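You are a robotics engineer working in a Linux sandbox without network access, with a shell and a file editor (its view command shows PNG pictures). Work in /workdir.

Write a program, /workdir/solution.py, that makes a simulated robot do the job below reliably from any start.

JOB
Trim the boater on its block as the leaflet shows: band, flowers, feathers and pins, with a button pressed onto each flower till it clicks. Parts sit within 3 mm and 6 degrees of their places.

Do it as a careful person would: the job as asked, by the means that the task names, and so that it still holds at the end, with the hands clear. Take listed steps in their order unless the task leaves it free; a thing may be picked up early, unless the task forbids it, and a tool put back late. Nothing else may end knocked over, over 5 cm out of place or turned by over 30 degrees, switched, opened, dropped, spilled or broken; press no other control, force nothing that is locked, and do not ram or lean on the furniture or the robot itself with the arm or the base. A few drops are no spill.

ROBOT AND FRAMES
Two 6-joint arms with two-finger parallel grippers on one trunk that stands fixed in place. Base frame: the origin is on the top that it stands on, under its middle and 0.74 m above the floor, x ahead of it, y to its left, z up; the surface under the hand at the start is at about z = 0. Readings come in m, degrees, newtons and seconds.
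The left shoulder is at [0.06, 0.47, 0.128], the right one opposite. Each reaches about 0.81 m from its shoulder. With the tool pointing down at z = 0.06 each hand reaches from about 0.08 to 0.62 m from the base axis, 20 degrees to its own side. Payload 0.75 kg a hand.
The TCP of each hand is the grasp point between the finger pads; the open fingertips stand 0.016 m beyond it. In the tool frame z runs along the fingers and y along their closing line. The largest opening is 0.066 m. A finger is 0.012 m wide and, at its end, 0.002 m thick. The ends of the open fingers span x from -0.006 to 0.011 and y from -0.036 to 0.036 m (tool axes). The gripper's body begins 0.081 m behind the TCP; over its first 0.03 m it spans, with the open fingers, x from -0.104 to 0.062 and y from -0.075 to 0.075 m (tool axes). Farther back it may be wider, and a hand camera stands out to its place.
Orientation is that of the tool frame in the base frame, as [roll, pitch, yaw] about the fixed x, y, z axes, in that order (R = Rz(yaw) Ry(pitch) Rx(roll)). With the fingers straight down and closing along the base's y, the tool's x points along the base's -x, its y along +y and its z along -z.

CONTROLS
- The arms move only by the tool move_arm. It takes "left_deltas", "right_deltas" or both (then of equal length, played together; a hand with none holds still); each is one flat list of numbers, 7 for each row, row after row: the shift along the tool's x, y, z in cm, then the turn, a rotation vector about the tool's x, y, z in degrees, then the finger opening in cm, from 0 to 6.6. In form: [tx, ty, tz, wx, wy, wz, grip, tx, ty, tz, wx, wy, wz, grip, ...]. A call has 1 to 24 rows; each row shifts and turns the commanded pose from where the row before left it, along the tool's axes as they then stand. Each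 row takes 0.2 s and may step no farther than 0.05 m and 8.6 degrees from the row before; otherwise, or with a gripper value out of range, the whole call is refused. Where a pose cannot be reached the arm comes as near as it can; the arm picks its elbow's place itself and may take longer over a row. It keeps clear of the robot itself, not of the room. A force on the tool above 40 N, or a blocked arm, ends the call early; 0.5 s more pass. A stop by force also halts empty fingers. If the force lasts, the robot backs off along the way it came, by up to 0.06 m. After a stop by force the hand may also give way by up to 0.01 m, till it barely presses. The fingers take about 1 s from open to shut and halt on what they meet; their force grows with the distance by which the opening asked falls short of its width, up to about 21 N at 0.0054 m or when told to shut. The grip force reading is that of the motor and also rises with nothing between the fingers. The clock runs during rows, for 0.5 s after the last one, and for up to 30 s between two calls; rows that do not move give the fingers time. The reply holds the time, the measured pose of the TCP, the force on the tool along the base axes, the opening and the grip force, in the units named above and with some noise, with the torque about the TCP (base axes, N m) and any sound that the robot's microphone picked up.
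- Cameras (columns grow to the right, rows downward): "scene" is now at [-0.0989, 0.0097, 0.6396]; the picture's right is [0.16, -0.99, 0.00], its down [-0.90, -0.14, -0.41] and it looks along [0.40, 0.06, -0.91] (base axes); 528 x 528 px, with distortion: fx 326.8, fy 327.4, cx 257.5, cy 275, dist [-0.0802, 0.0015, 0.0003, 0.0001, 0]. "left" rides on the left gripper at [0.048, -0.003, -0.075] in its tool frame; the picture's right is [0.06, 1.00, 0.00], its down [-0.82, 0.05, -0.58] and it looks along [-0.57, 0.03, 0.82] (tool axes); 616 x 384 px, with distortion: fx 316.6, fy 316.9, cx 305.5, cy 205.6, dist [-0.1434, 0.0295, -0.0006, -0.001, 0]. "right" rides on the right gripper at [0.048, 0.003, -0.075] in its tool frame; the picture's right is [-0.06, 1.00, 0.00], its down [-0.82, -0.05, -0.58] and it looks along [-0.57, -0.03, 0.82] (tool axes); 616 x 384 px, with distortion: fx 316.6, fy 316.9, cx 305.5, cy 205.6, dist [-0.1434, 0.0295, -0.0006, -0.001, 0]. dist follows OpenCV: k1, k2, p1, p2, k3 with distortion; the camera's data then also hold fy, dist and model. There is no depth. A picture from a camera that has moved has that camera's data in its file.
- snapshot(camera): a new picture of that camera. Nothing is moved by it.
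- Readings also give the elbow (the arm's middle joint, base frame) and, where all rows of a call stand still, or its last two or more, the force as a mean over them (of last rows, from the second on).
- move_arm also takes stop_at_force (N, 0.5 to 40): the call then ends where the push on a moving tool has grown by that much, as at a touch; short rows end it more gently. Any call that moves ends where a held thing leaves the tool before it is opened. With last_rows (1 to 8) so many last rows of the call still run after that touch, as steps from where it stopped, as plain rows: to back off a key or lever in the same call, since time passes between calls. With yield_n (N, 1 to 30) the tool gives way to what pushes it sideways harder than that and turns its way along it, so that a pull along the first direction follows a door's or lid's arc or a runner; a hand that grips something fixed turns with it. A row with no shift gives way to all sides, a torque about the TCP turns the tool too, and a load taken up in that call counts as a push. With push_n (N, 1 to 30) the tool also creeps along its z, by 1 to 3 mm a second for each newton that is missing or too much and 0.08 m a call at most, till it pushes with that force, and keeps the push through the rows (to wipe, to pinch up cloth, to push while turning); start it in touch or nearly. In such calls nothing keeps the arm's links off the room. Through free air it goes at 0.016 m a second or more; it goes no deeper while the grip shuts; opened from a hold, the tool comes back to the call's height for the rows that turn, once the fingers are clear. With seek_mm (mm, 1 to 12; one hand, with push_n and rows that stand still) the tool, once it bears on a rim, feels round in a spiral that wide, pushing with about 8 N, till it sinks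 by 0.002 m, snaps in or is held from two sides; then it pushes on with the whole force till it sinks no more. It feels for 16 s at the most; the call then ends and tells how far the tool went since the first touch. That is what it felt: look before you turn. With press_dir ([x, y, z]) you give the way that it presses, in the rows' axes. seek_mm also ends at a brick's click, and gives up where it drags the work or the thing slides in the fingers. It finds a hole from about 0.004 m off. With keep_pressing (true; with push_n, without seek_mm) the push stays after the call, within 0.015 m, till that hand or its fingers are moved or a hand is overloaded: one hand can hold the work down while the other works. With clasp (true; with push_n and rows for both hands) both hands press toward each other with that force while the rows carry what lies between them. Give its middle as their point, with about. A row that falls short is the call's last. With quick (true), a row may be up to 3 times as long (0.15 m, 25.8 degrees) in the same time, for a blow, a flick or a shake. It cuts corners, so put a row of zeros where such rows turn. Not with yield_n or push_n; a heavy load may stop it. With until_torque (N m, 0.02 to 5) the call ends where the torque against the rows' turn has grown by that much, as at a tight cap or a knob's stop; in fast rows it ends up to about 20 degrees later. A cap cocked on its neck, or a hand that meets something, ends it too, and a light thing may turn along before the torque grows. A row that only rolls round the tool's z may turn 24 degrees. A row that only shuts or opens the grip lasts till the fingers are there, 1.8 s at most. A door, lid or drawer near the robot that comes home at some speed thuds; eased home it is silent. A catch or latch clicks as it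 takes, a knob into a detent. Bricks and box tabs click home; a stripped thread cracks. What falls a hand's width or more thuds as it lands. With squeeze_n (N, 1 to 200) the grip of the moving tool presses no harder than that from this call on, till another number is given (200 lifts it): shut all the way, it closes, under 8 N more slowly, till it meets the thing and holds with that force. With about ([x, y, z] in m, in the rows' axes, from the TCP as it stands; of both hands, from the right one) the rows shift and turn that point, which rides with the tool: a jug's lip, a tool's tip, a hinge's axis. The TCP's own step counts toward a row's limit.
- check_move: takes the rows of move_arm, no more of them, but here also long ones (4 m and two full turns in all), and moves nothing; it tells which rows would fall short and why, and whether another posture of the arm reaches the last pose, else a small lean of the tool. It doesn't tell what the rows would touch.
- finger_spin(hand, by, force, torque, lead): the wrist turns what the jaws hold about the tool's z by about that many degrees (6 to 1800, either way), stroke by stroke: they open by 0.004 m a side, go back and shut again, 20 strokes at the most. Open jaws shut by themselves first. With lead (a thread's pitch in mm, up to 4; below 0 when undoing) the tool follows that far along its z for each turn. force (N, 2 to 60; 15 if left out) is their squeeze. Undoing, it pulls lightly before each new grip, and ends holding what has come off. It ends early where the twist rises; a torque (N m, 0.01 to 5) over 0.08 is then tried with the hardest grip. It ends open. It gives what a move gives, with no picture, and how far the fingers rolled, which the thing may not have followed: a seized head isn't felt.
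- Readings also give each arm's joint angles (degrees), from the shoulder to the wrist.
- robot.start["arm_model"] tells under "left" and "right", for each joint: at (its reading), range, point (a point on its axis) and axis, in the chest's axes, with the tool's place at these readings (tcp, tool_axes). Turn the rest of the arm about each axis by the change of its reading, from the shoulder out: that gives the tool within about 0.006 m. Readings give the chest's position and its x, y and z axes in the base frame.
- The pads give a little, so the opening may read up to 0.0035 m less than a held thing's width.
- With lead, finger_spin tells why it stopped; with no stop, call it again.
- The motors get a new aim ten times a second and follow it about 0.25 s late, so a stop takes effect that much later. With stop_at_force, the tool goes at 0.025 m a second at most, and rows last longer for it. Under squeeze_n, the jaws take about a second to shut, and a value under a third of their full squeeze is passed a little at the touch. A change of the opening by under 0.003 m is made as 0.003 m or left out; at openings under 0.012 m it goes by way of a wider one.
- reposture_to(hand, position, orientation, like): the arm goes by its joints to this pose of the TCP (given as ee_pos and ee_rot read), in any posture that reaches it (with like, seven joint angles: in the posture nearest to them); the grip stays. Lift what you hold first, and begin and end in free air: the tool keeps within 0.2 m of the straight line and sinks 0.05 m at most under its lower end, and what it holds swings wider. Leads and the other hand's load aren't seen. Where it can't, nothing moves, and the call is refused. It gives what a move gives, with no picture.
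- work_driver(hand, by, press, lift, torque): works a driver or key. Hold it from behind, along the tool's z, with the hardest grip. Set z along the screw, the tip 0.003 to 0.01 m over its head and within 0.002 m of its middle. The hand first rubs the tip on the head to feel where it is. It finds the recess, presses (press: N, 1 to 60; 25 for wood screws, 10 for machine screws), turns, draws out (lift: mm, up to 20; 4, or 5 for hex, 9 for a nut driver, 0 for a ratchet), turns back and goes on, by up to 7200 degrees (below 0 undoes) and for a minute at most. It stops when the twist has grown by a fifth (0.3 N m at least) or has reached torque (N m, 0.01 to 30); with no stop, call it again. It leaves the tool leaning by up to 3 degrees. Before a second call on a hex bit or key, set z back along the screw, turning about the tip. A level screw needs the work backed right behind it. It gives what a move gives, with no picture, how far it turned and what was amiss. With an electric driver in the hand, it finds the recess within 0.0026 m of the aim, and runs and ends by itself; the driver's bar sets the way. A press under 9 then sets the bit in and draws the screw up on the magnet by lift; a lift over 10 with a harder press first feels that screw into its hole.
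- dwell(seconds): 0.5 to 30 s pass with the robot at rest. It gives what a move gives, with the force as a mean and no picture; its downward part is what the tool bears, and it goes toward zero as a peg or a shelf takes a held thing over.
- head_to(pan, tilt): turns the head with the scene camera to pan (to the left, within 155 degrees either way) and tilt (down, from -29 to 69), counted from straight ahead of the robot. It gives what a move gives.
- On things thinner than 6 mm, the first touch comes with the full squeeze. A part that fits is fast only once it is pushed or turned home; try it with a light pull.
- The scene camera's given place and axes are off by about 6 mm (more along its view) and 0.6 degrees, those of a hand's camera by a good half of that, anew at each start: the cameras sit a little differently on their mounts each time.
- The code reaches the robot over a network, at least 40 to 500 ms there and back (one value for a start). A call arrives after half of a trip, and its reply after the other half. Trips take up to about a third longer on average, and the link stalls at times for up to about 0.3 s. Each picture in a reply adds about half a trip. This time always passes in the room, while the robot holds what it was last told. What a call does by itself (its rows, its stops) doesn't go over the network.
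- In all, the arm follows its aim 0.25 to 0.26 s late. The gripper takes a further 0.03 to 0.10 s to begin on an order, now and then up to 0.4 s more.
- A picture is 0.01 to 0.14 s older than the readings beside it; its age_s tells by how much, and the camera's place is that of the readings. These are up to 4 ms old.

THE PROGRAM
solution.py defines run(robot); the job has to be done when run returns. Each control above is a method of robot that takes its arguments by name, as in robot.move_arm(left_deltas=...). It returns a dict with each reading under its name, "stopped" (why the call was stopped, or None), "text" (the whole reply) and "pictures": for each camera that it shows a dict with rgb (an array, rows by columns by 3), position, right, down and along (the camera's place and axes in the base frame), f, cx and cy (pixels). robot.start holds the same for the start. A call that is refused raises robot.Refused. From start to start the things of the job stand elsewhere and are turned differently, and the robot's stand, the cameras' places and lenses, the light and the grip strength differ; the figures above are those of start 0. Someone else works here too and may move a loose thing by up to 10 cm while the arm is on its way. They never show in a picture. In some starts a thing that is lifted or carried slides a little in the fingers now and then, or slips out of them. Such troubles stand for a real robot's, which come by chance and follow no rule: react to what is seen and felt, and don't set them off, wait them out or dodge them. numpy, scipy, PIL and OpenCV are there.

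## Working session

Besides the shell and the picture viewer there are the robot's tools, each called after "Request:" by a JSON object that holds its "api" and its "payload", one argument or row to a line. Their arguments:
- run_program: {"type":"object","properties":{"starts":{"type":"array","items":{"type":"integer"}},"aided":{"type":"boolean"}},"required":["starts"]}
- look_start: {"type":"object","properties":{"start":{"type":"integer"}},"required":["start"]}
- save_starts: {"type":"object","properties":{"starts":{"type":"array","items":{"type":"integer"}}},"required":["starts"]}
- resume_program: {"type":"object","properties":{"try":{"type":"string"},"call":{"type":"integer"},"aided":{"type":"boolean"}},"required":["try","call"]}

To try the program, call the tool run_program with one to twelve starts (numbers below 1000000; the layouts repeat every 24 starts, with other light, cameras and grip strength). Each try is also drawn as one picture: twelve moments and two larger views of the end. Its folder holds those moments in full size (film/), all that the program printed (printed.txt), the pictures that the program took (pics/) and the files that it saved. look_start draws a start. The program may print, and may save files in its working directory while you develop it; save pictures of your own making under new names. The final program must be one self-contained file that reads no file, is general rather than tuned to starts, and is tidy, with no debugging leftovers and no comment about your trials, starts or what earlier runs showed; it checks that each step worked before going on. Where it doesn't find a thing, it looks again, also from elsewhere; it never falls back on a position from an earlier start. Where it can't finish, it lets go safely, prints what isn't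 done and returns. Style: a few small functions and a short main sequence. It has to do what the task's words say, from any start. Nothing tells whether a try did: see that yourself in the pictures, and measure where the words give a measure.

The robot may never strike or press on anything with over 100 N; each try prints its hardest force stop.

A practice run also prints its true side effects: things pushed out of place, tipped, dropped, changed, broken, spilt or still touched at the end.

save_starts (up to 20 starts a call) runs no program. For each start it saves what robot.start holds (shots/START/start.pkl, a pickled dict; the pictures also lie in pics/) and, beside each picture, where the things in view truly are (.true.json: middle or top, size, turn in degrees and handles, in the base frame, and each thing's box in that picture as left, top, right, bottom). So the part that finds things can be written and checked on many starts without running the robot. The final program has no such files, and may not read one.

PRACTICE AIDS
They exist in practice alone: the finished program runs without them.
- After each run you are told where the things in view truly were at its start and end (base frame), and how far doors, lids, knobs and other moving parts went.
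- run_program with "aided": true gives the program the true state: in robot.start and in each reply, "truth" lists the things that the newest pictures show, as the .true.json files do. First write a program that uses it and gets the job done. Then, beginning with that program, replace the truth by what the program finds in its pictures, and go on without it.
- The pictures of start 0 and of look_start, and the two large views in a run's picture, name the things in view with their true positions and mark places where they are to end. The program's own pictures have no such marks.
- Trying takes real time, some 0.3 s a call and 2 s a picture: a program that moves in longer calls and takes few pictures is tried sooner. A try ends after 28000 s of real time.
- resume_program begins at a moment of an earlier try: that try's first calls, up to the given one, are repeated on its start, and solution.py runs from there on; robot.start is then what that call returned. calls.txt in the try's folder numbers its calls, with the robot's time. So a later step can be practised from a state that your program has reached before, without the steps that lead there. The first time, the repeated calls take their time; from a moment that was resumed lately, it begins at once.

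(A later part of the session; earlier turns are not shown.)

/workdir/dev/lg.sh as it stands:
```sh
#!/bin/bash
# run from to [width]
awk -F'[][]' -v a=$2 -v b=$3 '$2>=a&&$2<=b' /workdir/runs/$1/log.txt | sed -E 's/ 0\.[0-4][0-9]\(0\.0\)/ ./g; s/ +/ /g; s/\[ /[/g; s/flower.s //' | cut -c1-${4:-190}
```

Request:
{"api": "run_program", "payload": {
  "starts": [58,111,113,117,118,119,120,121,122,123],
  "aided": true
}}

```text
start 58: the program ran to its end; ended at 1680 s after 793 calls; force stops 0; side effects: none; picture: runs/031_start58/film.png
truly, at the start (base frame, m): navy hat band middle [0.308, 0.282, 0.013], turned 93.0 degrees; green feather middle [0.432, 0.385, 0.07], turned -90.0 degrees; pearl hat pin middle [0.43, 0.285, 0.038], turned -90.0 degrees; purple feather middle [0.432, 0.335, 0.07], turned -90.0 degrees; pearl hat pin middle [0.43, 0.235, 0.038], turned -90.0 degrees; red felt flower middle [0.167, -0.116, 0.006], turned 0.0 degrees; yellow felt flower middle [0.199, -0.275, 0.006], turned -161.0 degrees; pink felt flower middle [0.431, -0.189, 0.006], turned 13.0 degrees; blue felt flower middle [0.404, -0.279, 0.006], turned -47.0 degrees; gilt press button middle [0.248, -0.213, 0.007], turned 77.0 degrees; gilt press button middle [0.41, -0.126, 0.007], turned -71.0 degrees; gilt press button middle [0.296, -0.25, 0.007], turned 126.0 degrees; gilt press button middle [0.066, -0.047, 0.007], turned -31.0 degrees; plain boater middle [0.342, 0.02, 0.055], turned -90.0 degrees; leaflet middle [0.597, -0.131, 0.133], turned -89.0 degrees; feather holder middle [0.43, 0.31, 0.014], turned -90.0 degrees
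truly, at the end (base frame, m): navy hat band middle [0.343, 0.015, 0.038], turned -90.0 degrees; green feather middle [0.323, -0.074, 0.093], turned 1.0 degrees; pearl hat pin middle [0.362, 0.114, 0.061], turned -124.0 degrees; purple feather middle [0.435, 0.334, 0.07], turned -91.0 degrees; pearl hat pin middle [0.324, 0.114, 0.061], turned -61.0 degrees; red felt flower middle [0.283, 0.108, 0.031], turned 31.0 degrees; yellow felt flower middle [0.247, -0.015, 0.031], turned -89.0 degrees; pink felt flower middle [0.247, 0.054, 0.031], turned 30.0 degrees; blue felt flower middle [0.282, -0.069, 0.031], turned -31.0 degrees; gilt press button middle [0.247, 0.054, 0.044], turned 1.0 degrees; gilt press button middle [0.282, -0.069, 0.044], turned -147.0 degrees; gilt press button middle [0.247, -0.014, 0.044], turned 88.0 degrees; gilt press button middle [0.282, 0.109, 0.044], turned 16.0 degrees; long brim piece middle [0.34, -0.47, 0.012], turned 0.0 degrees; short brim piece middle [0.34, -0.55, 0.012], turned 90.0 degrees; short brim piece middle [0.34, -0.39, 0.012], turned 90.0 degrees
[22] the band is not where it was; trying again
[109] the yellow flower is not where it was; trying again
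[481] the first pin is not where it was; trying again
[500] the first pin is not where it was; trying again
[520] the first pin is not where it was; trying again
[540] the first pin is not where it was; trying again
[688] the purple feather is not where it was; trying again
[694] the purple feather is not where it was; trying again
[705] the purple feather is not where it was; trying again
[723] the purple feather is not where it was; trying again
[743] the purple feather is not where it was; trying again
[753] the purple feather is not where it was; trying again
[771] the purple feather is not where it was; trying again
[791] the purple feather is not where it was; trying again
[792] Not done: purple feather, first pin, second pin, green feather
[793] hat yaw 0 | bba 0,-0,0 y0 t0 | rfl 1,-0,0 y1 t0 | yfl -0,-69,0 y1 t0 BAD | pfl -0,68,0 y0 t0 BAD | bfl -0,-1,0 y-1 t0 | rbu -0,1,0 y0 t0 | ybu -0,-0,0 y0 t0 | pbu -0,0,0 y0 t0 | bbu -0,-1,0 y0 t0 | fpi 0,-1,-0 y0 t0 | spi 0,-1,-0 y0 t0 | gfe -1,-2,0 y1 t0
[793] calls 793 pictures 207 time 1679.4 cpu 224 MB 270

start 111: the program ran to its end; ended at 1957 s after 981 calls; force stops 0; side effects: none; picture: runs/031_start111/film.png
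truly, at the start (base frame, m): navy hat band middle [0.138, 0.273, 0.013], turned -167.0 degrees; green feather middle [0.424, 0.365, 0.07], turned -89.0 degrees; pearl hat pin middle [0.424, 0.265, 0.038], turned -89.0 degrees; purple feather middle [0.425, 0.315, 0.07], turned -89.0 degrees; pearl hat pin middle [0.425, 0.215, 0.038], turned -89.0 degrees; red felt flower middle [0.346, -0.28, 0.006], turned -20.0 degrees; yellow felt flower middle [0.386, -0.155, 0.006], turned -178.0 degrees; pink felt flower middle [0.189, 0.12, 0.006], turned 53.0 degrees; blue felt flower middle [0.09, -0.089, 0.006], turned 14.0 degrees; gilt press button middle [0.327, -0.188, 0.007], turned -102.0 degrees; gilt press button middle [0.181, -0.073, 0.007], turned -16.0 degrees; gilt press button middle [0.278, -0.284, 0.007], turned 3.0 degrees; gilt press button middle [0.421, -0.27, 0.007], turned 8.0 degrees; plain boater middle [0.342, 0.02, 0.055], turned -90.0 degrees; feather holder middle [0.424, 0.29, 0.014], turned -89.0 degrees; leaflet middle [0.593, -0.191, 0.133], turned -92.0 degrees
truly, at the end (base frame, m): navy hat band middle [0.343, 0.016, 0.038], turned -90.0 degrees; green feather middle [0.424, 0.365, 0.07], turned -89.0 degrees; pearl hat pin middle [0.424, 0.265, 0.038], turned -89.0 degrees; purple feather middle [0.425, 0.315, 0.07], turned -89.0 degrees; pearl hat pin middle [0.425, 0.215, 0.038], turned -89.0 degrees; red felt flower middle [0.281, 0.108, 0.031], turned -66.0 degrees; yellow felt flower middle [0.247, 0.054, 0.031], turned -150.0 degrees; pink felt flower middle [0.247, -0.015, 0.031], turned -32.0 degrees; blue felt flower middle [0.282, -0.07, 0.031], turned -150.0 degrees; gilt press button middle [0.281, 0.108, 0.044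], turned 173.0 degrees; gilt press button middle [0.125, -0.008, 0.007], turned 94.0 degrees; gilt press button middle [0.278, -0.284, 0.007], turned 3.0 degrees; gilt press button middle [0.421, -0.27, 0.007], turned 8.0 degrees; long brim piece middle [0.34, -0.47, 0.012], turned 0.0 degrees; short brim piece middle [0.34, -0.55, 0.012], turned 90.0 degrees; short brim piece middle [0.34, -0.39, 0.012], turned 90.0 degrees
[140] the yellow flower is not where it was; trying again
[301] the red flower's button is not where it was; trying again
[451] the yellow flower's button does not go home; trying again
[523] the yellow flower's button does not go home; trying again
[593] the yellow flower's button does not go home; trying again
[662] the yellow flower's button does not go home; trying again
[728] the yellow flower's button does not go home; trying again
[806] the yellow flower's button does not go home; trying again
[881] the yellow flower's button does not go home; trying again
[961] the yellow flower's button does not go home; trying again
[980] Not done: yellow flower's button, pink flower, pink flower's button, blue flower, blue flower's button, band, first pin, second pin, green feather, purple feather
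[981] hat yaw 0 | bba 0,2,0 y0 t0 | rfl -1,1,0 y24 t0 BAD | yfl -0,1,0 y0 t0 | pfl -0,0,0 y-2 t0 | bfl -0,-1,0 y0 t0 | rbu -1,1,0 y0 t0 | ybu -122,-61,-37 y0 t180 BAD
[981] calls 981 pictures 248 time 1956.4 cpu 209 MB 187

start 113: the program ran to its end; ended at 1294 s after 752 calls; force stops 0; side effects: none; picture: runs/031_start113/film.png
truly, at the start (base frame, m): navy hat band middle [0.173, 0.271, 0.013], turned -8.0 degrees; green feather middle [0.416, 0.368, 0.07], turned -84.0 degrees; pearl hat pin middle [0.426, 0.269, 0.038], turned -84.0 degrees; purple feather middle [0.421, 0.319, 0.07], turned -84.0 degrees; pearl hat pin middle [0.431, 0.219, 0.038], turned -84.0 degrees; red felt flower middle [0.444, -0.107, 0.006], turned -85.0 degrees; yellow felt flower middle [0.376, -0.308, 0.006], turned -78.0 degrees; pink felt flower middle [0.355, -0.222, 0.006], turned -28.0 degrees; blue felt flower middle [0.191, -0.043, 0.006], turned 157.0 degrees; gilt press button middle [0.458, -0.34, 0.007], turned 95.0 degrees; gilt press button middle [0.266, -0.313, 0.007], turned -59.0 degrees; gilt press button middle [0.288, -0.229, 0.007], turned -166.0 degrees; gilt press button middle [0.215, -0.1, 0.007], turned 175.0 degrees; plain boater middle [0.342, 0.02, 0.055], turned -90.0 degrees; leaflet middle [0.591, -0.161, 0.133], turned -89.0 degrees; feather holder middle [0.423, 0.294, 0.014], turned -84.0 degrees
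truly, at the end (base frame, m): navy hat band middle [0.343, 0.014, 0.038], turned -90.0 degrees; green feather middle [0.323, -0.075, 0.093], turned -1.0 degrees; pearl hat pin middle [0.362, 0.113, 0.061], turned -91.0 degrees; purple feather middle [0.361, -0.075, 0.093], turned -2.0 degrees; pearl hat pin middle [0.324, 0.113, 0.061], turned -91.0 degrees; red felt flower middle [0.281, 0.107, 0.031], turned -90.0 degrees; yellow felt flower middle [0.246, 0.053, 0.031], turned 30.0 degrees; pink felt flower middle [0.246, -0.016, 0.031], turned -90.0 degrees; blue felt flower middle [0.281, -0.07, 0.031], turned 150.0 degrees; gilt press button middle [0.246, -0.016, 0.044], turned 155.0 degrees; gilt press button middle [0.282, -0.07, 0.044], turned -54.0 degrees; gilt press button middle [0.246, 0.053, 0.044], turned -83.0 degrees; gilt press button middle [0.281, 0.107, 0.044], turned 165.0 degrees; long brim piece middle [0.34, -0.47, 0.012], turned 0.0 degrees; short brim piece middle [0.34, -0.55, 0.012], turned 90.0 degrees; short brim piece middle [0.34, -0.39, 0.012], turned 90.0 degrees
[751] The boater is trimmed.
[752] hat yaw 0 | bba 1,-0,0 y0 t0 | rfl -0,-0,0 y0 t0 | yfl -0,-0,0 y0 t0 | pfl -0,-1,0 y0 t0 | bfl -0,-1,0 y0 t0 | rbu -0,-0,0 y0 t0 | ybu -0,-0,0 y0 t0 | pbu -0,-1,0 y0 t0 | bbu 1,-1,0 y0 t0 | fpi 1,-1,-0 y0 t0 | spi 1,-1,-0 y0 t0 | gfe 0,-2,0 y-1 t0 | pfe 0,-2,0 y-2 t0
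[752] calls 752 pictures 162 time 1293.9 cpu 151 MB 263

start 117: the program ran to its end; ended at 1240 s after 706 calls; force stops 0; side effects: none; picture: runs/031_start117/film.png
truly, at the start (base frame, m): navy hat band middle [0.218, 0.327, 0.013], turned 83.0 degrees; green feather middle [0.378, 0.418, 0.07], turned -83.0 degrees; pearl hat pin middle [0.389, 0.319, 0.038], turned -83.0 degrees; purple feather middle [0.385, 0.369, 0.07], turned -83.0 degrees; pearl hat pin middle [0.396, 0.269, 0.038], turned -83.0 degrees; red felt flower middle [0.134, -0.141, 0.006], turned -150.0 degrees; yellow felt flower middle [0.38, -0.128, 0.006], turned -25.0 degrees; pink felt flower middle [0.142, -0.034, 0.006], turned -33.0 degrees; blue felt flower middle [0.22, -0.208, 0.006], turned 90.0 degrees; gilt press button middle [0.407, 0.183, 0.007], turned 108.0 degrees; gilt press button middle [0.288, -0.215, 0.007], turned 18.0 degrees; gilt press button middle [0.41, -0.322, 0.007], turned 157.0 degrees; gilt press button middle [0.175, -0.256, 0.007], turned 90.0 degrees; plain boater middle [0.342, 0.02, 0.055], turned -90.0 degrees; feather holder middle [0.386, 0.344, 0.014], turned -83.0 degrees; leaflet middle [0.594, -0.171, 0.133], turned -93.0 degrees
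truly, at the end (base frame, m): navy hat band middle [0.343, 0.014, 0.038], turned -89.0 degrees; green feather middle [0.325, -0.075, 0.093], turned 1.0 degrees; pearl hat pin middle [0.36, 0.113, 0.061], turned -94.0 degrees; purple feather middle [0.363, -0.074, 0.093], turned 0.0 degrees; pearl hat pin middle [0.322, 0.112, 0.061], turned -61.0 degrees; red felt flower middle [0.281, 0.108, 0.031], turned -90.0 degrees; yellow felt flower middle [0.246, 0.054, 0.031], turned -148.0 degrees; pink felt flower middle [0.247, -0.015, 0.031], turned 30.0 degrees; blue felt flower middle [0.282, -0.07, 0.031], turned 91.0 degrees; gilt press button middle [0.246, 0.054, 0.044], turned 39.0 degrees; gilt press button middle [0.282, -0.069, 0.044], turned 75.0 degrees; gilt press button middle [0.247, -0.015, 0.044], turned 179.0 degrees; gilt press button middle [0.282, 0.108, 0.044], turned 141.0 degrees; long brim piece middle [0.34, -0.47, 0.012], turned 0.0 degrees; short brim piece middle [0.34, -0.55, 0.012], turned 90.0 degrees; short brim piece middle [0.34, -0.39, 0.012], turned 90.0 degrees
[705] The boater is trimmed.
[706] hat yaw 0 | bba 0,-1,0 y1 t0 | rfl -1,-0,0 y0 t0 | yfl -1,-0,0 y2 t0 | pfl -0,-1,0 y0 t0 | bfl -0,-2,0 y1 t0 | rbu -0,-0,0 y0 t0 | ybu -1,-0,0 y0 t0 | pbu -0,-1,0 y0 t0 | bbu -0,-1,0 y0 t0 | fpi -2,-2,-0 y0 t0 | spi -2,-3,-0 y0 t0 BAD | gfe 1,-3,0 y1 t0 | pfe 1,-2,0 y0 t0
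[706] calls 706 pictures 150 time 1240.1 cpu 132 MB 261

start 118: the program ran to its end; ended at 979 s after 608 calls; force stops 0; side effects: ht flower0 is still touched; picture: runs/031_start118/film.png
truly, at the start (base frame, m): navy hat band middle [0.136, 0.235, 0.013], turned 175.0 degrees; green feather middle [0.382, 0.335, 0.07], turned -90.0 degrees; pearl hat pin middle [0.38, 0.235, 0.038], turned -90.0 degrees; purple feather middle [0.382, 0.285, 0.07], turned -90.0 degrees; pearl hat pin middle [0.38, 0.185, 0.038], turned -90.0 degrees; red felt flower middle [0.105, -0.079, 0.006], turned -92.0 degrees; yellow felt flower middle [0.374, -0.165, 0.006], turned 110.0 degrees; pink felt flower middle [0.038, -0.245, 0.006], turned -173.0 degrees; blue felt flower middle [0.312, -0.299, 0.006], turned 22.0 degrees; gilt press button middle [0.216, -0.164, 0.007], turned -122.0 degrees; gilt press button middle [0.3, -0.195, 0.007], turned -172.0 degrees; gilt press button middle [0.05, -0.144, 0.007], turned -75.0 degrees; gilt press button middle [0.112, -0.2, 0.007], turned 121.0 degrees; plain boater middle [0.292, -0.03, 0.055], turned -90.0 degrees; feather holder middle [0.38, 0.26, 0.014], turned -90.0 degrees; leaflet middle [0.552, -0.191, 0.133], turned -90.0 degrees
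truly, at the end (base frame, m): navy hat band middle [0.293, -0.034, 0.038], turned -90.0 degrees; green feather middle [0.382, 0.335, 0.07], turned -90.0 degrees; pearl hat pin middle [0.38, 0.235, 0.038], turned -90.0 degrees; purple feather middle [0.382, 0.285, 0.07], turned -90.0 degrees; pearl hat pin middle [0.38, 0.185, 0.038], turned -90.0 degrees; red felt flower middle [0.186, 0.491, 0.26], turned -110.0 degrees; yellow felt flower middle [0.196, 0.002, 0.031], turned 152.0 degrees; pink felt flower middle [0.197, -0.067, 0.031], turned -149.0 degrees; blue felt flower middle [0.233, -0.12, 0.031], turned 92.0 degrees; gilt press button middle [0.216, -0.164, 0.007], turned -122.0 degrees; gilt press button middle [0.3, -0.195, 0.007], turned -172.0 degrees; gilt press button middle [0.05, -0.144, 0.007], turned -75.0 degrees; gilt press button middle [0.112, -0.2, 0.007], turned 121.0 degrees; long brim piece middle [0.29, -0.52, 0.012], turned 0.0 degrees; short brim piece middle [0.29, -0.44, 0.012], turned 90.0 degrees; short brim piece middle [0.29, -0.6, 0.012], turned 90.0 degrees
[218] the blue flower does not go home; trying again
[330] the red flower does not go home; trying again
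[365] the red flower does not go home; trying again
[401] the red flower does not go home; trying again
[434] the red flower does not go home; trying again
[468] the red flower does not go home; trying again
[501] the red flower does not go home; trying again
[537] the red flower does not go home; trying again
[572] the red flower does not go home; trying again
[607] Not done: red flower, red flower's button, yellow flower, yellow flower's button, pink flower, pink flower's button, blue flower, blue flower's button, band, first pin, second pin, green feather, purple feather
[608] hat yaw 1 | bba 1,1,0 y-1 t0 | rfl -44,434,230 y-21 t25 BAD | yfl 0,-1,0 y1 t0 | pfl 0,-1,0 y0 t0 | bfl 0,-1,0 y1 t0
[608] calls 608 pictures 155 time 978.2 cpu 149 MB 175

start 119: the program ran to its end; ended at 1309 s after 707 calls; force stops 0; side effects: none; picture: runs/031_start119/film.png
truly, at the start (base frame, m): navy hat band middle [0.149, 0.288, 0.013], turned -141.0 degrees; green feather middle [0.379, 0.316, 0.07], turned -88.0 degrees; pearl hat pin middle [0.381, 0.216, 0.038], turned -88.0 degrees; purple feather middle [0.381, 0.266, 0.07], turned -88.0 degrees; pearl hat pin middle [0.383, 0.166, 0.038], turned -88.0 degrees; red felt flower middle [0.09, -0.173, 0.006], turned 86.0 degrees; yellow felt flower middle [0.367, -0.267, 0.006], turned -63.0 degrees; pink felt flower middle [0.389, -0.362, 0.006], turned -158.0 degrees; blue felt flower middle [0.193, -0.227, 0.006], turned -44.0 degrees; gilt press button middle [0.091, 0.042, 0.007], turned -12.0 degrees; gilt press button middle [0.266, -0.187, 0.007], turned 145.0 degrees; gilt press button middle [0.051, -0.283, 0.007], turned 18.0 degrees; gilt press button middle [0.368, -0.193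, 0.007], turned 78.0 degrees; plain boater middle [0.292, -0.03, 0.055], turned -90.0 degrees; leaflet middle [0.542, -0.19, 0.133], turned -88.0 degrees; feather holder middle [0.38, 0.241, 0.014], turned -88.0 degrees
truly, at the end (base frame, m): navy hat band middle [0.292, -0.035, 0.038], turned -90.0 degrees; green feather middle [0.273, -0.124, 0.093], turned 1.0 degrees; pearl hat pin middle [0.311, 0.063, 0.061], turned -144.0 degrees; purple feather middle [0.311, -0.124, 0.093], turned -1.0 degrees; pearl hat pin middle [0.273, 0.064, 0.061], turned -90.0 degrees; red felt flower middle [0.23, 0.058, 0.031], turned 151.0 degrees; yellow felt flower middle [0.195, 0.003, 0.031], turned -29.0 degrees; pink felt flower middle [0.196, -0.066, 0.031], turned -31.0 degrees; blue felt flower middle [0.232, -0.119, 0.031], turned -30.0 degrees; gilt press button middle [0.231, -0.12, 0.044], turned -44.0 degrees; gilt press button middle [0.196, -0.066, 0.044], turned -108.0 degrees; gilt press button middle [0.23, 0.058, 0.044], turned 67.0 degrees; gilt press button middle [0.195, 0.003, 0.044], turned 26.0 degrees; long brim piece middle [0.29, -0.52, 0.012], turned 0.0 degrees; short brim piece middle [0.29, -0.44, 0.012], turned 90.0 degrees; short brim piece middle [0.29, -0.6, 0.012], turned 90.0 degrees
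[36] the left arm was stopped: stopped in row 1 (left hand): the held thing left the tool; the commanded pose is now the measured one; trying again
[48] the band is not where it was; trying again
[706] The boater is trimmed.
[707] hat yaw 0 | bba 0,-0,0 y0 t0 | rfl -1,-0,0 y1 t0 | yfl -1,-1,0 y1 t0 | pfl -0,-2,0 y-1 t0 | bfl 1,-1,0 y0 t0 | rbu -1,-0,0 y0 t0 | ybu -1,-1,0 y0 t0 | pbu -0,-2,0 y0 t0 | bbu -0,-2,0 y0 t0 | fpi 0,-2,-0 y0 t0 | spi 0,-1,-0 y0 t0 | gfe 0,-2,0 y1 t0 | pfe 0,-2,0 y-1 t0
[707] calls 707 pictures 146 time 1308.4 cpu 147 MB 259

start 120: the program ran to its end; ended at 1130 s after 625 calls; force stops 0; side effects: none; picture: runs/031_start120/film.png
truly, at the start (base frame, m): navy hat band middle [0.162, 0.279, 0.013], turned -178.0 degrees; green feather middle [0.352, 0.391, 0.07], turned -83.0 degrees; pearl hat pin middle [0.362, 0.292, 0.038], turned -83.0 degrees; purple feather middle [0.358, 0.341, 0.07], turned -83.0 degrees; pearl hat pin middle [0.368, 0.242, 0.038], turned -83.0 degrees; red felt flower middle [0.157, -0.089, 0.006], turned -156.0 degrees; yellow felt flower middle [0.096, 0.114, 0.006], turned -107.0 degrees; pink felt flower middle [0.046, -0.182, 0.006], turned -106.0 degrees; blue felt flower middle [0.196, -0.249, 0.006], turned 85.0 degrees; gilt press button middle [0.227, -0.194, 0.007], turned 107.0 degrees; gilt press button middle [0.267, -0.234, 0.007], turned -24.0 degrees; gilt press button middle [0.379, -0.23, 0.007], turned 63.0 degrees; gilt press button middle [0.291, -0.19, 0.007], turned 103.0 degrees; plain boater middle [0.292, 0.02, 0.055], turned -90.0 degrees; feather holder middle [0.359, 0.316, 0.014], turned -83.0 degrees; leaflet middle [0.526, 0.31, 0.133], turned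 90.0 degrees
truly, at the end (base frame, m): navy hat band middle [0.293, 0.016, 0.038], turned -90.0 degrees; green feather middle [0.274, -0.072, 0.093], turned 1.0 degrees; pearl hat pin middle [0.313, 0.114, 0.061], turned -94.0 degrees; purple feather middle [0.312, -0.073, 0.093], turned -1.0 degrees; pearl hat pin middle [0.274, 0.116, 0.061], turned -62.0 degrees; red felt flower middle [0.232, 0.108, 0.031], turned -149.0 degrees; yellow felt flower middle [0.196, 0.054, 0.031], turned -91.0 degrees; pink felt flower middle [0.196, -0.014, 0.031], turned -150.0 degrees; blue felt flower middle [0.232, -0.069, 0.031], turned 91.0 degrees; gilt press button middle [0.197, 0.054, 0.044], turned 67.0 degrees; gilt press button middle [0.232, -0.069, 0.044], turned 51.0 degrees; gilt press button middle [0.232, 0.108, 0.044], turned 114.0 degrees; gilt press button middle [0.197, -0.015, 0.044], turned 128.0 degrees; long brim piece middle [0.29, -0.47, 0.012], turned 0.0 degrees; short brim piece middle [0.29, -0.55, 0.012], turned 90.0 degrees; short brim piece middle [0.29, -0.39, 0.012], turned 90.0 degrees
[624] The boater is trimmed.
[625] hat yaw 0 | bba 0,1,0 y0 t0 | rfl -0,-0,0 y1 t0 | yfl -1,-0,0 y-1 t0 | pfl -1,0,0 y0 t0 | bfl -0,-1,0 y1 t0 | rbu -0,-0,0 y0 t0 | ybu -0,-0,0 y0 t0 | pbu -0,-1,0 y0 t0 | bbu -0,-1,0 y0 t0 | fpi 1,-1,-0 y0 t0 | spi 0,1,-0 y0 t0 | gfe 0,0,0 y1 t0 | pfe 0,-1,0 y-1 t0
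[625] calls 625 pictures 134 time 1130.0 cpu 123 MB 256

start 121: the program ran to its end; ended at 1458 s after 721 calls; force stops 0; side effects: none; picture: runs/031_start121/film.png
truly, at the start (base frame, m): navy hat band middle [0.148, 0.227, 0.013], turned 2.0 degrees; green feather middle [0.37, 0.34, 0.07], turned -89.0 degrees; pearl hat pin middle [0.369, 0.24, 0.038], turned -89.0 degrees; purple feather middle [0.37, 0.29, 0.07], turned -89.0 degrees; pearl hat pin middle [0.37, 0.19, 0.038], turned -89.0 degrees; red felt flower middle [0.105, -0.049, 0.006], turned -14.0 degrees; yellow felt flower middle [0.055, -0.249, 0.006], turned 1.0 degrees; pink felt flower middle [0.393, -0.163, 0.006], turned -178.0 degrees; blue felt flower middle [0.3, -0.285, 0.006], turned -97.0 degrees; gilt press button middle [0.301, -0.21, 0.007], turned 34.0 degrees; gilt press button middle [0.239, -0.276, 0.007], turned -28.0 degrees; gilt press button middle [0.206, -0.223, 0.007], turned 82.0 degrees; gilt press button middle [0.046, -0.162, 0.007], turned 157.0 degrees; plain boater middle [0.292, -0.03, 0.055], turned -90.0 degrees; feather holder middle [0.369, 0.265, 0.014], turned -89.0 degrees; leaflet middle [0.526, 0.26, 0.133], turned 90.0 degrees
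truly, at the end (base frame, m): navy hat band middle [0.293, -0.036, 0.038], turned -89.0 degrees; green feather middle [0.276, -0.124, 0.093], turned 1.0 degrees; pearl hat pin middle [0.31, 0.063, 0.061], turned -152.0 degrees; purple feather middle [0.314, -0.124, 0.093], turned 0.0 degrees; pearl hat pin middle [0.272, 0.063, 0.061], turned -93.0 degrees; red felt flower middle [0.231, 0.058, 0.031], turned -29.0 degrees; yellow felt flower middle [0.196, 0.003, 0.031], turned 31.0 degrees; pink felt flower middle [0.197, -0.066, 0.031], turned -90.0 degrees; blue felt flower middle [0.232, -0.119, 0.031], turned -30.0 degrees; gilt press button middle [0.196, 0.003, 0.044], turned 52.0 degrees; gilt press button middle [0.197, -0.065, 0.044], turned 7.0 degrees; gilt press button middle [0.231, 0.058, 0.044], turned 20.0 degrees; gilt press button middle [0.233, -0.119, 0.044], turned -170.0 degrees; long brim piece middle [0.29, -0.52, 0.012], turned 0.0 degrees; short brim piece middle [0.29, -0.44, 0.012], turned 90.0 degrees; short brim piece middle [0.29, -0.6, 0.012], turned 90.0 degrees
[720] The boater is trimmed.
[721] hat yaw 1 | bba -0,-1,0 y0 t0 | rfl 0,1,0 y0 t0 | yfl -1,0,0 y0 t0 | pfl -1,-0,0 y-1 t0 | bfl -2,0,0 y-1 t0 | rbu 0,1,0 y0 t0 | ybu -1,0,0 y0 t0 | pbu -1,1,0 y0 t0 | bbu -1,0,0 y0 t0 | fpi -0,-2,-0 y0 t0 | spi -0,-2,-0 y0 t0 | gfe 0,-1,0 y0 t0 | pfe 0,-2,0 y-1 t0
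[721] calls 721 pictures 148 time 1457.0 cpu 133 MB 252

start 122: the program ran to its end; ended at 1356 s after 749 calls; force stops 0; side effects: none; picture: runs/031_start122/film.png
truly, at the start (base frame, m): navy hat band middle [0.177, 0.261, 0.013], turned 152.0 degrees; green feather middle [0.371, 0.372, 0.07], turned -90.0 degrees; pearl hat pin middle [0.369, 0.272, 0.038], turned -90.0 degrees; purple feather middle [0.371, 0.322, 0.07], turned -90.0 degrees; pearl hat pin middle [0.369, 0.222, 0.038], turned -90.0 degrees; red felt flower middle [0.392, -0.208, 0.006], turned 31.0 degrees; yellow felt flower middle [0.112, -0.025, 0.006], turned 85.0 degrees; pink felt flower middle [0.358, -0.319, 0.006], turned 143.0 degrees; blue felt flower middle [0.128, -0.324, 0.006], turned -169.0 degrees; gilt press button middle [0.169, -0.073, 0.007], turned -86.0 degrees; gilt press button middle [0.406, -0.385, 0.007], turned -164.0 degrees; gilt press button middle [0.218, -0.248, 0.007], turned -99.0 degrees; gilt press button middle [0.283, -0.32, 0.007], turned 110.0 degrees; plain boater middle [0.292, -0.03, 0.055], turned -90.0 degrees; feather holder middle [0.369, 0.297, 0.014], turned -90.0 degrees; leaflet middle [0.526, 0.26, 0.133], turned 90.0 degrees
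truly, at the end (base frame, m): navy hat band middle [0.293, -0.035, 0.038], turned -90.0 degrees; green feather middle [0.273, -0.124, 0.093], turned -2.0 degrees; pearl hat pin middle [0.312, 0.064, 0.061], turned -120.0 degrees; purple feather middle [0.311, -0.124, 0.093], turned -1.0 degrees; pearl hat pin middle [0.274, 0.064, 0.061], turned -88.0 degrees; red felt flower middle [0.231, 0.058, 0.031], turned 91.0 degrees; yellow felt flower middle [0.196, 0.003, 0.031], turned 150.0 degrees; pink felt flower middle [0.196, -0.065, 0.031], turned -89.0 degrees; blue felt flower middle [0.232, -0.119, 0.031], turned -29.0 degrees; gilt press button middle [0.232, -0.119, 0.044], turned -23.0 degrees; gilt press button middle [0.196, 0.003, 0.044], turned -116.0 degrees; gilt press button middle [0.197, -0.065, 0.044], turned -68.0 degrees; gilt press button middle [0.231, 0.058, 0.044], turned 65.0 degrees; long brim piece middle [0.29, -0.52, 0.012], turned 0.0 degrees; short brim piece middle [0.29, -0.44, 0.012], turned 90.0 degrees; short brim piece middle [0.29, -0.6, 0.012], turned 90.0 degrees
[561] the green feather is not where it was; trying again
[581] the right hand does not see the green feather; trying again
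[645] the purple feather is not where it was; trying again
[748] The boater is trimmed.
[749] hat yaw 1 | bba 1,-0,0 y-1 t0 | rfl 1,1,0 y0 t0 | yfl 0,0,0 y-1 t0 | pfl -1,1,0 y0 t0 | bfl -1,0,0 y0 t0 | rbu 1,1,0 y0 t0 | ybu 0,0,0 y0 t0 | pbu 0,1,0 y0 t0 | bbu -1,0,0 y0 t0 | fpi 3,-1,-0 y0 t0 | spi 3,-1,-0 y0 t0 | gfe -2,-1,0 y-3 t0 | pfe -2,-2,0 y-2 t0
[749] calls 749 pictures 158 time 1355.5 cpu 146 MB 266

start 123: the program ran to its end; ended at 2036 s after 923 calls; force stops 0; side effects: none; picture: runs/031_start123/film.png
truly, at the start (base frame, m): navy hat band middle [0.192, 0.245, 0.013], turned 81.0 degrees; green feather middle [0.384, 0.337, 0.07], turned -92.0 degrees; pearl hat pin middle [0.379, 0.238, 0.038], turned -92.0 degrees; purple feather middle [0.382, 0.287, 0.07], turned -92.0 degrees; pearl hat pin middle [0.377, 0.188, 0.038], turned -92.0 degrees; red felt flower middle [0.328, -0.312, 0.006], turned 146.0 degrees; yellow felt flower middle [0.051, -0.249, 0.006], turned -162.0 degrees; pink felt flower middle [0.12, 0.034, 0.006], turned -136.0 degrees; blue felt flower middle [0.077, -0.097, 0.006], turned -48.0 degrees; gilt press button middle [0.409, -0.228, 0.007], turned -104.0 degrees; gilt press button middle [0.243, -0.33, 0.007], turned -52.0 degrees; gilt press button middle [0.13, -0.2, 0.007], turned 108.0 degrees; gilt press button middle [0.323, -0.224, 0.007], turned 115.0 degrees; plain boater middle [0.292, -0.03, 0.055], turned -90.0 degrees; leaflet middle [0.552, -0.249, 0.133], turned -91.0 degrees; feather holder middle [0.38, 0.263, 0.014], turned -92.0 degrees
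truly, at the end (base frame, m): navy hat band middle [0.292, -0.035, 0.038], turned -91.0 degrees; green feather middle [0.302, -0.133, 0.084], turned -6.0 degrees; pearl hat pin middle [0.313, 0.063, 0.061], turned -118.0 degrees; purple feather middle [0.381, 0.288, 0.07], turned -91.0 degrees; pearl hat pin middle [0.274, 0.064, 0.061], turned -91.0 degrees; red felt flower middle [0.23, 0.057, 0.031], turned 90.0 degrees; yellow felt flower middle [0.196, 0.002, 0.031], turned 151.0 degrees; pink felt flower middle [0.196, -0.066, 0.031], turned -89.0 degrees; blue felt flower middle [0.233, -0.12, 0.031], turned 30.0 degrees; gilt press button middle [0.197, -0.066, 0.044], turned 5.0 degrees; gilt press button middle [0.196, 0.002, 0.044], turned 10.0 degrees; gilt press button middle [0.23, 0.057, 0.044], turned 88.0 degrees; gilt press button middle [0.233, -0.12, 0.044], turned 175.0 degrees; long brim piece middle [0.29, -0.52, 0.012], turned 0.0 degrees; short brim piece middle [0.29, -0.44, 0.012], turned 90.0 degrees; short brim piece middle [0.29, -0.6, 0.012], turned 90.0 degrees
[26] the band is not where it was; trying again
[428] the first pin is not where it was; trying again
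[519] the green feather is not where it was; trying again
[595] the green feather is not where it was; trying again
[648] the green feather is not to be seen; trying again
[702] the green feather is not to be seen; trying again
[756] the green feather is not to be seen; trying again
[810] the green feather is not to be seen; trying again
[864] the green feather is not to be seen; trying again
[918] the green feather is not to be seen; trying again
[922] Not done: green feather, purple feather, first pin, second pin
[923] hat yaw 1 | bba -0,1,0 y-2 t0 | rfl 0,1,0 y-1 t0 | yfl 0,0,0 y0 t0 | pfl -1,1,0 y0 t0 | bfl 0,0,0 y-1 t0 | rbu 0,1,0 y0 t0 | ybu 0,0,0 y0 t0 | pbu 0,1,0 y0 t0 | bbu 0,0,0 y0 t0 | fpi 4,-1,-0 y0 t0 BAD | spi 3,0,-0 y0 t0 | gfe 27,-9,-8 y-7 t30 BAD
[923] calls 923 pictures 240 time 2035.8 cpu 203 MB 263
```

```bash
cd /workdir && grep -h "colour" runs/031_start58/log.txt; grep -h "survey" runs/031_start58/log.txt | cut -c1-250 | head -12; echo; grep -h " colour " runs/031_start1*/log.txt | awk '{k=$3; for(i=5;i<=12;i+=2){ if($i==k) own=$(i+1); else if($(i+1)>m) m=$(i+1)}; print k, own, m+0; m=0}' | sort | awk '{printf "%s %s/%s; ",substr($1,1,1),$2,$3}'
```

```text
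[75]    colour red flower red 0.83 yellow 0.00 pink 0.14 blue 0.00
[114]    colour yellow flower red 0.08 yellow 0.29 pink 0.44 blue 0.00
[116]    colour yellow flower red 0.09 yellow 0.44 pink 0.55 blue 0.00
[151]    colour pink flower red 0.00 yellow 0.34 pink 0.08 blue 0.00
[187]    colour blue flower red 0.00 yellow 0.00 pink 0.00 blue 0.70
[189]    colour blue flower red 0.00 yellow 0.00 pink 0.00 blue 0.90
[4] survey hath(338,26) holh(430,320) eas0(485,-643) eas1(481,288) eas2(496,-124) banb(315,291) redf(162,-110) yelf(391,-109) pinf(189,-268) bluf(401,-271) redb(62,-41) yelb(243,-206) pinb(292,-243) blub?
[20] survey hath(338,26) holh? eas0(485,-642) eas1(480,288) eas2(495,-124) banb(315,290) redf(162,-110) yelf(429,-183) pinf(195,-269) bluf(401,-271) redb(59,-42) yelb(243,-206) pinb(389,-117) blub(292,-243)
[25] survey hath(338,26) holh? eas0(487,-642) eas1(479,288) eas2(496,-124) banb(305,282) redf(163,-110) yelf(391,-107) pinf(189,-268) bluf(402,-271) redb(63,-42) yelb(244,-206) pinb(293,-243) blub(412,-120)
[112] survey hath(338,26) holh(474,416) eas0(489,-641) eas1(477,289) eas2(495,-123) yelf(429,-182) pinf(189,-268) bluf(402,-270) redb(62,-42) yelb(244,-206) pinb(293,-243) blub?
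[420] survey hath(339,26) holh? eas0(489,-642) eas1(477,289) eas2(495,-123) blub?
[422] survey hath(340,24) holh(458,328) eas0(491,-641) eas1(476,288) eas2(496,-124) blub(401,-118)
[484] survey hath(340,25) holh? eas0(492,-641) eas1(476,288) eas2(496,-124)
[486] survey hath(340,24) holh? eas0(492,-641) eas1(476,287) eas2(497,-124)
[488] survey hath(340,24) holh? eas0(492,-641) eas1(476,287) eas2(497,-124)
[490] survey hath(340,24) holh? eas0(492,-641) eas1(476,287) eas2(497,-124)
[493] survey hath(340,24) holh? eas0(492,-641) eas1(476,287) eas2(497,-124)
[497] survey hath(340,24) holh(424,377) eas0(492,-642) eas1(476,287) eas2(497,-124)

b 0.98/0; b 0.98/0; b 0.99/0; b 0.99/0; b 0.99/0; b 0.99/0; b 0.99/0; b 0.99/0; b 0.99/0; b 0.99/0; b 0.99/0; b 0.99/0; b 0.99/0; p 0.92/0.11; p 0.94/0.13; p 0.94/0.14; p 0.95/0.1; p 0.97/0.05; p 0.97/0.07; p 0.97/0.07; p 0.97/0.07; p 0.98/0.04; r 0.99/0.04; r 0.99/0.06; r 0.99/0.07; r 0.99/0.08; r 0.99/0.08; r 0.99/0.08; r 0.99/0.09; r 0.99/0.09; r 0.99/0.09; r 0.99/0.1; r 0.99/0.11; r 0.99/0.12; r 1.00/0.08; y 0.90/0.01; y 0.91/0; y 0.93/0; y 0.94/0; y 0.94/0; y 0.97/0.01; y 0.98/0; y 0.98/0; y 0.98/0.01; y 0.98/0.01; 
```

```bash
cd /workdir && dev/lg.sh 031_start58 96 125 170 | grep -v descend; sed -n 1,30p dev/t4.py
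```

```text
[98] hold l 1.00(0.1) 0.87(0.2) 0.91(0.3) red flower [277.4 113.8 48.3] yaw -30.1 tilt 0.4 TRUE [281. 109. 53.] 30.0 1 | in hand [0.1 0.1 1.8 0.5 -0.4 0.2] w39.9
[102] hold l 1.00(0.4) 0.94(0.1) 0.81(0.5) red flower [278.4 113.3 35.1] yaw -29.7 tilt 0.4 TRUE [282. 108. 40.] 30.0 0 | in hand [0.2 0.1 1.7 0.6 -1. 0.1] w39.9
[106] rest 0.97(0.6) 0.85(0.2) 0.94(1.4) red flower [278.2 113.8 26.6] yaw 90.8 tilt 0.4 TRUE [282. 108. 31.] 31.0 0 off [0.1 0.1 1.3 -0.7 0.1 60.4]
[106] let go hat [342. 20. 55.] -90.0 0 band [341. 16. 38.] -90.0 0
[106] GRIP yellow flower right 1 22.0
[109] PRINT the yellow flower is not where it was; trying again
[112] survey hath(338,26) holh(474,416) eas0(489,-641) eas1(477,289) eas2(495,-123) yelf(429,-182) pinf(189,-268) bluf(402,-270) redb(62,-42) yelb(244,-206) pinb(293,-243
[112] GRIP yellow flower right 0 4.5
[114] colour yellow flower red 0.08 yellow 0.29 pink 0.44 blue 0.00
[114] first r . . . 0.96(1.3) yellow flower [429.6 -182.1 0.1] yaw 73.5 tilt 0.0 TRUE [199. -275. 6.] -161.0 0
[114] GRIP yellow flower right 0 3.7
[116] colour yellow flower red 0.09 yellow 0.44 pink 0.55 blue 0.00
[116] first r . . . 0.98(1.0) yellow flower [429.4 -181.9 0.2] yaw 73.3 tilt 0.0 TRUE [199. -275. 6.] -161.0 0
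[116] GRIP yellow flower right 0 4.5
[118] glance r . . . 0.84(0.4) yellow flower [429.4 -181.7 0.2] yaw 73.3 tilt 0.1 TRUE [199. -275. 6.] -161.0 0
[123] closed 42.0 [0.7 -0. 0.6 -0.2 0.4 -0.1]
exec(open('/workdir/dev/lib.py').read())
def rundir(a): return sorted(glob.glob(f'/workdir/runs/*{a}'))[-1]
def getdump(run): return pickle.load(open(run+'/dump.pk','rb'))
def shot_view(s):
    pic=dict(rgb=cv2.imdecode(s['jpg'],1),f=s['focus'][0],fy=s['focus'][1],cx=s['middle'][0],cy=s['middle'][1],dist=s['dist'])
    return View(s['side'],pic,lambda:s['cam'],s['covers'])
def shots(run,ns,out='pics/a.png',cols=3,crop=None,k=1,marks=True):
    D=getdump(run);ims=[]
    for s in D['shots']:
        if s['n'] not in ns: continue
        v=shot_view(s);im=big(v,k)
        for f in s['fits'] if marks else []: overlay(im,v,[Layer(*l) for l in f['shape']],v.pose()@f['after'],k,.8)
        if crop: im=im[crop[1]*k:crop[3]*k,crop[0]*k:crop[2]*k].copy()
        cv2.putText(im,str(s['n'])+' '+' '.join('%.2f'%f['share'] for f in s['fits']),(3,14),0,.5,(0,255,255),1);ims.append(im)
    mont(ims,out,cols)
if __name__=='__main__':
    run=rundir(sys.argv[1]);ns=[int(x) for x in sys.argv[2].split(',')]
    shots(run,ns,cols=int(sys.argv[3]) if len(sys.argv)>3 else 3,crop=eval(sys.argv[4]) if len(sys.argv)>4 else None,k=int(sys.argv[5]) if len(sys.argv)>5 else 1,marks=len(sys.argv)<7)
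```

```bash
cd /workdir && python3 dev/t4.py 031_start58 20,114,151,481,486,497 3 None 1 nomarks
```

```text
(no output)
```

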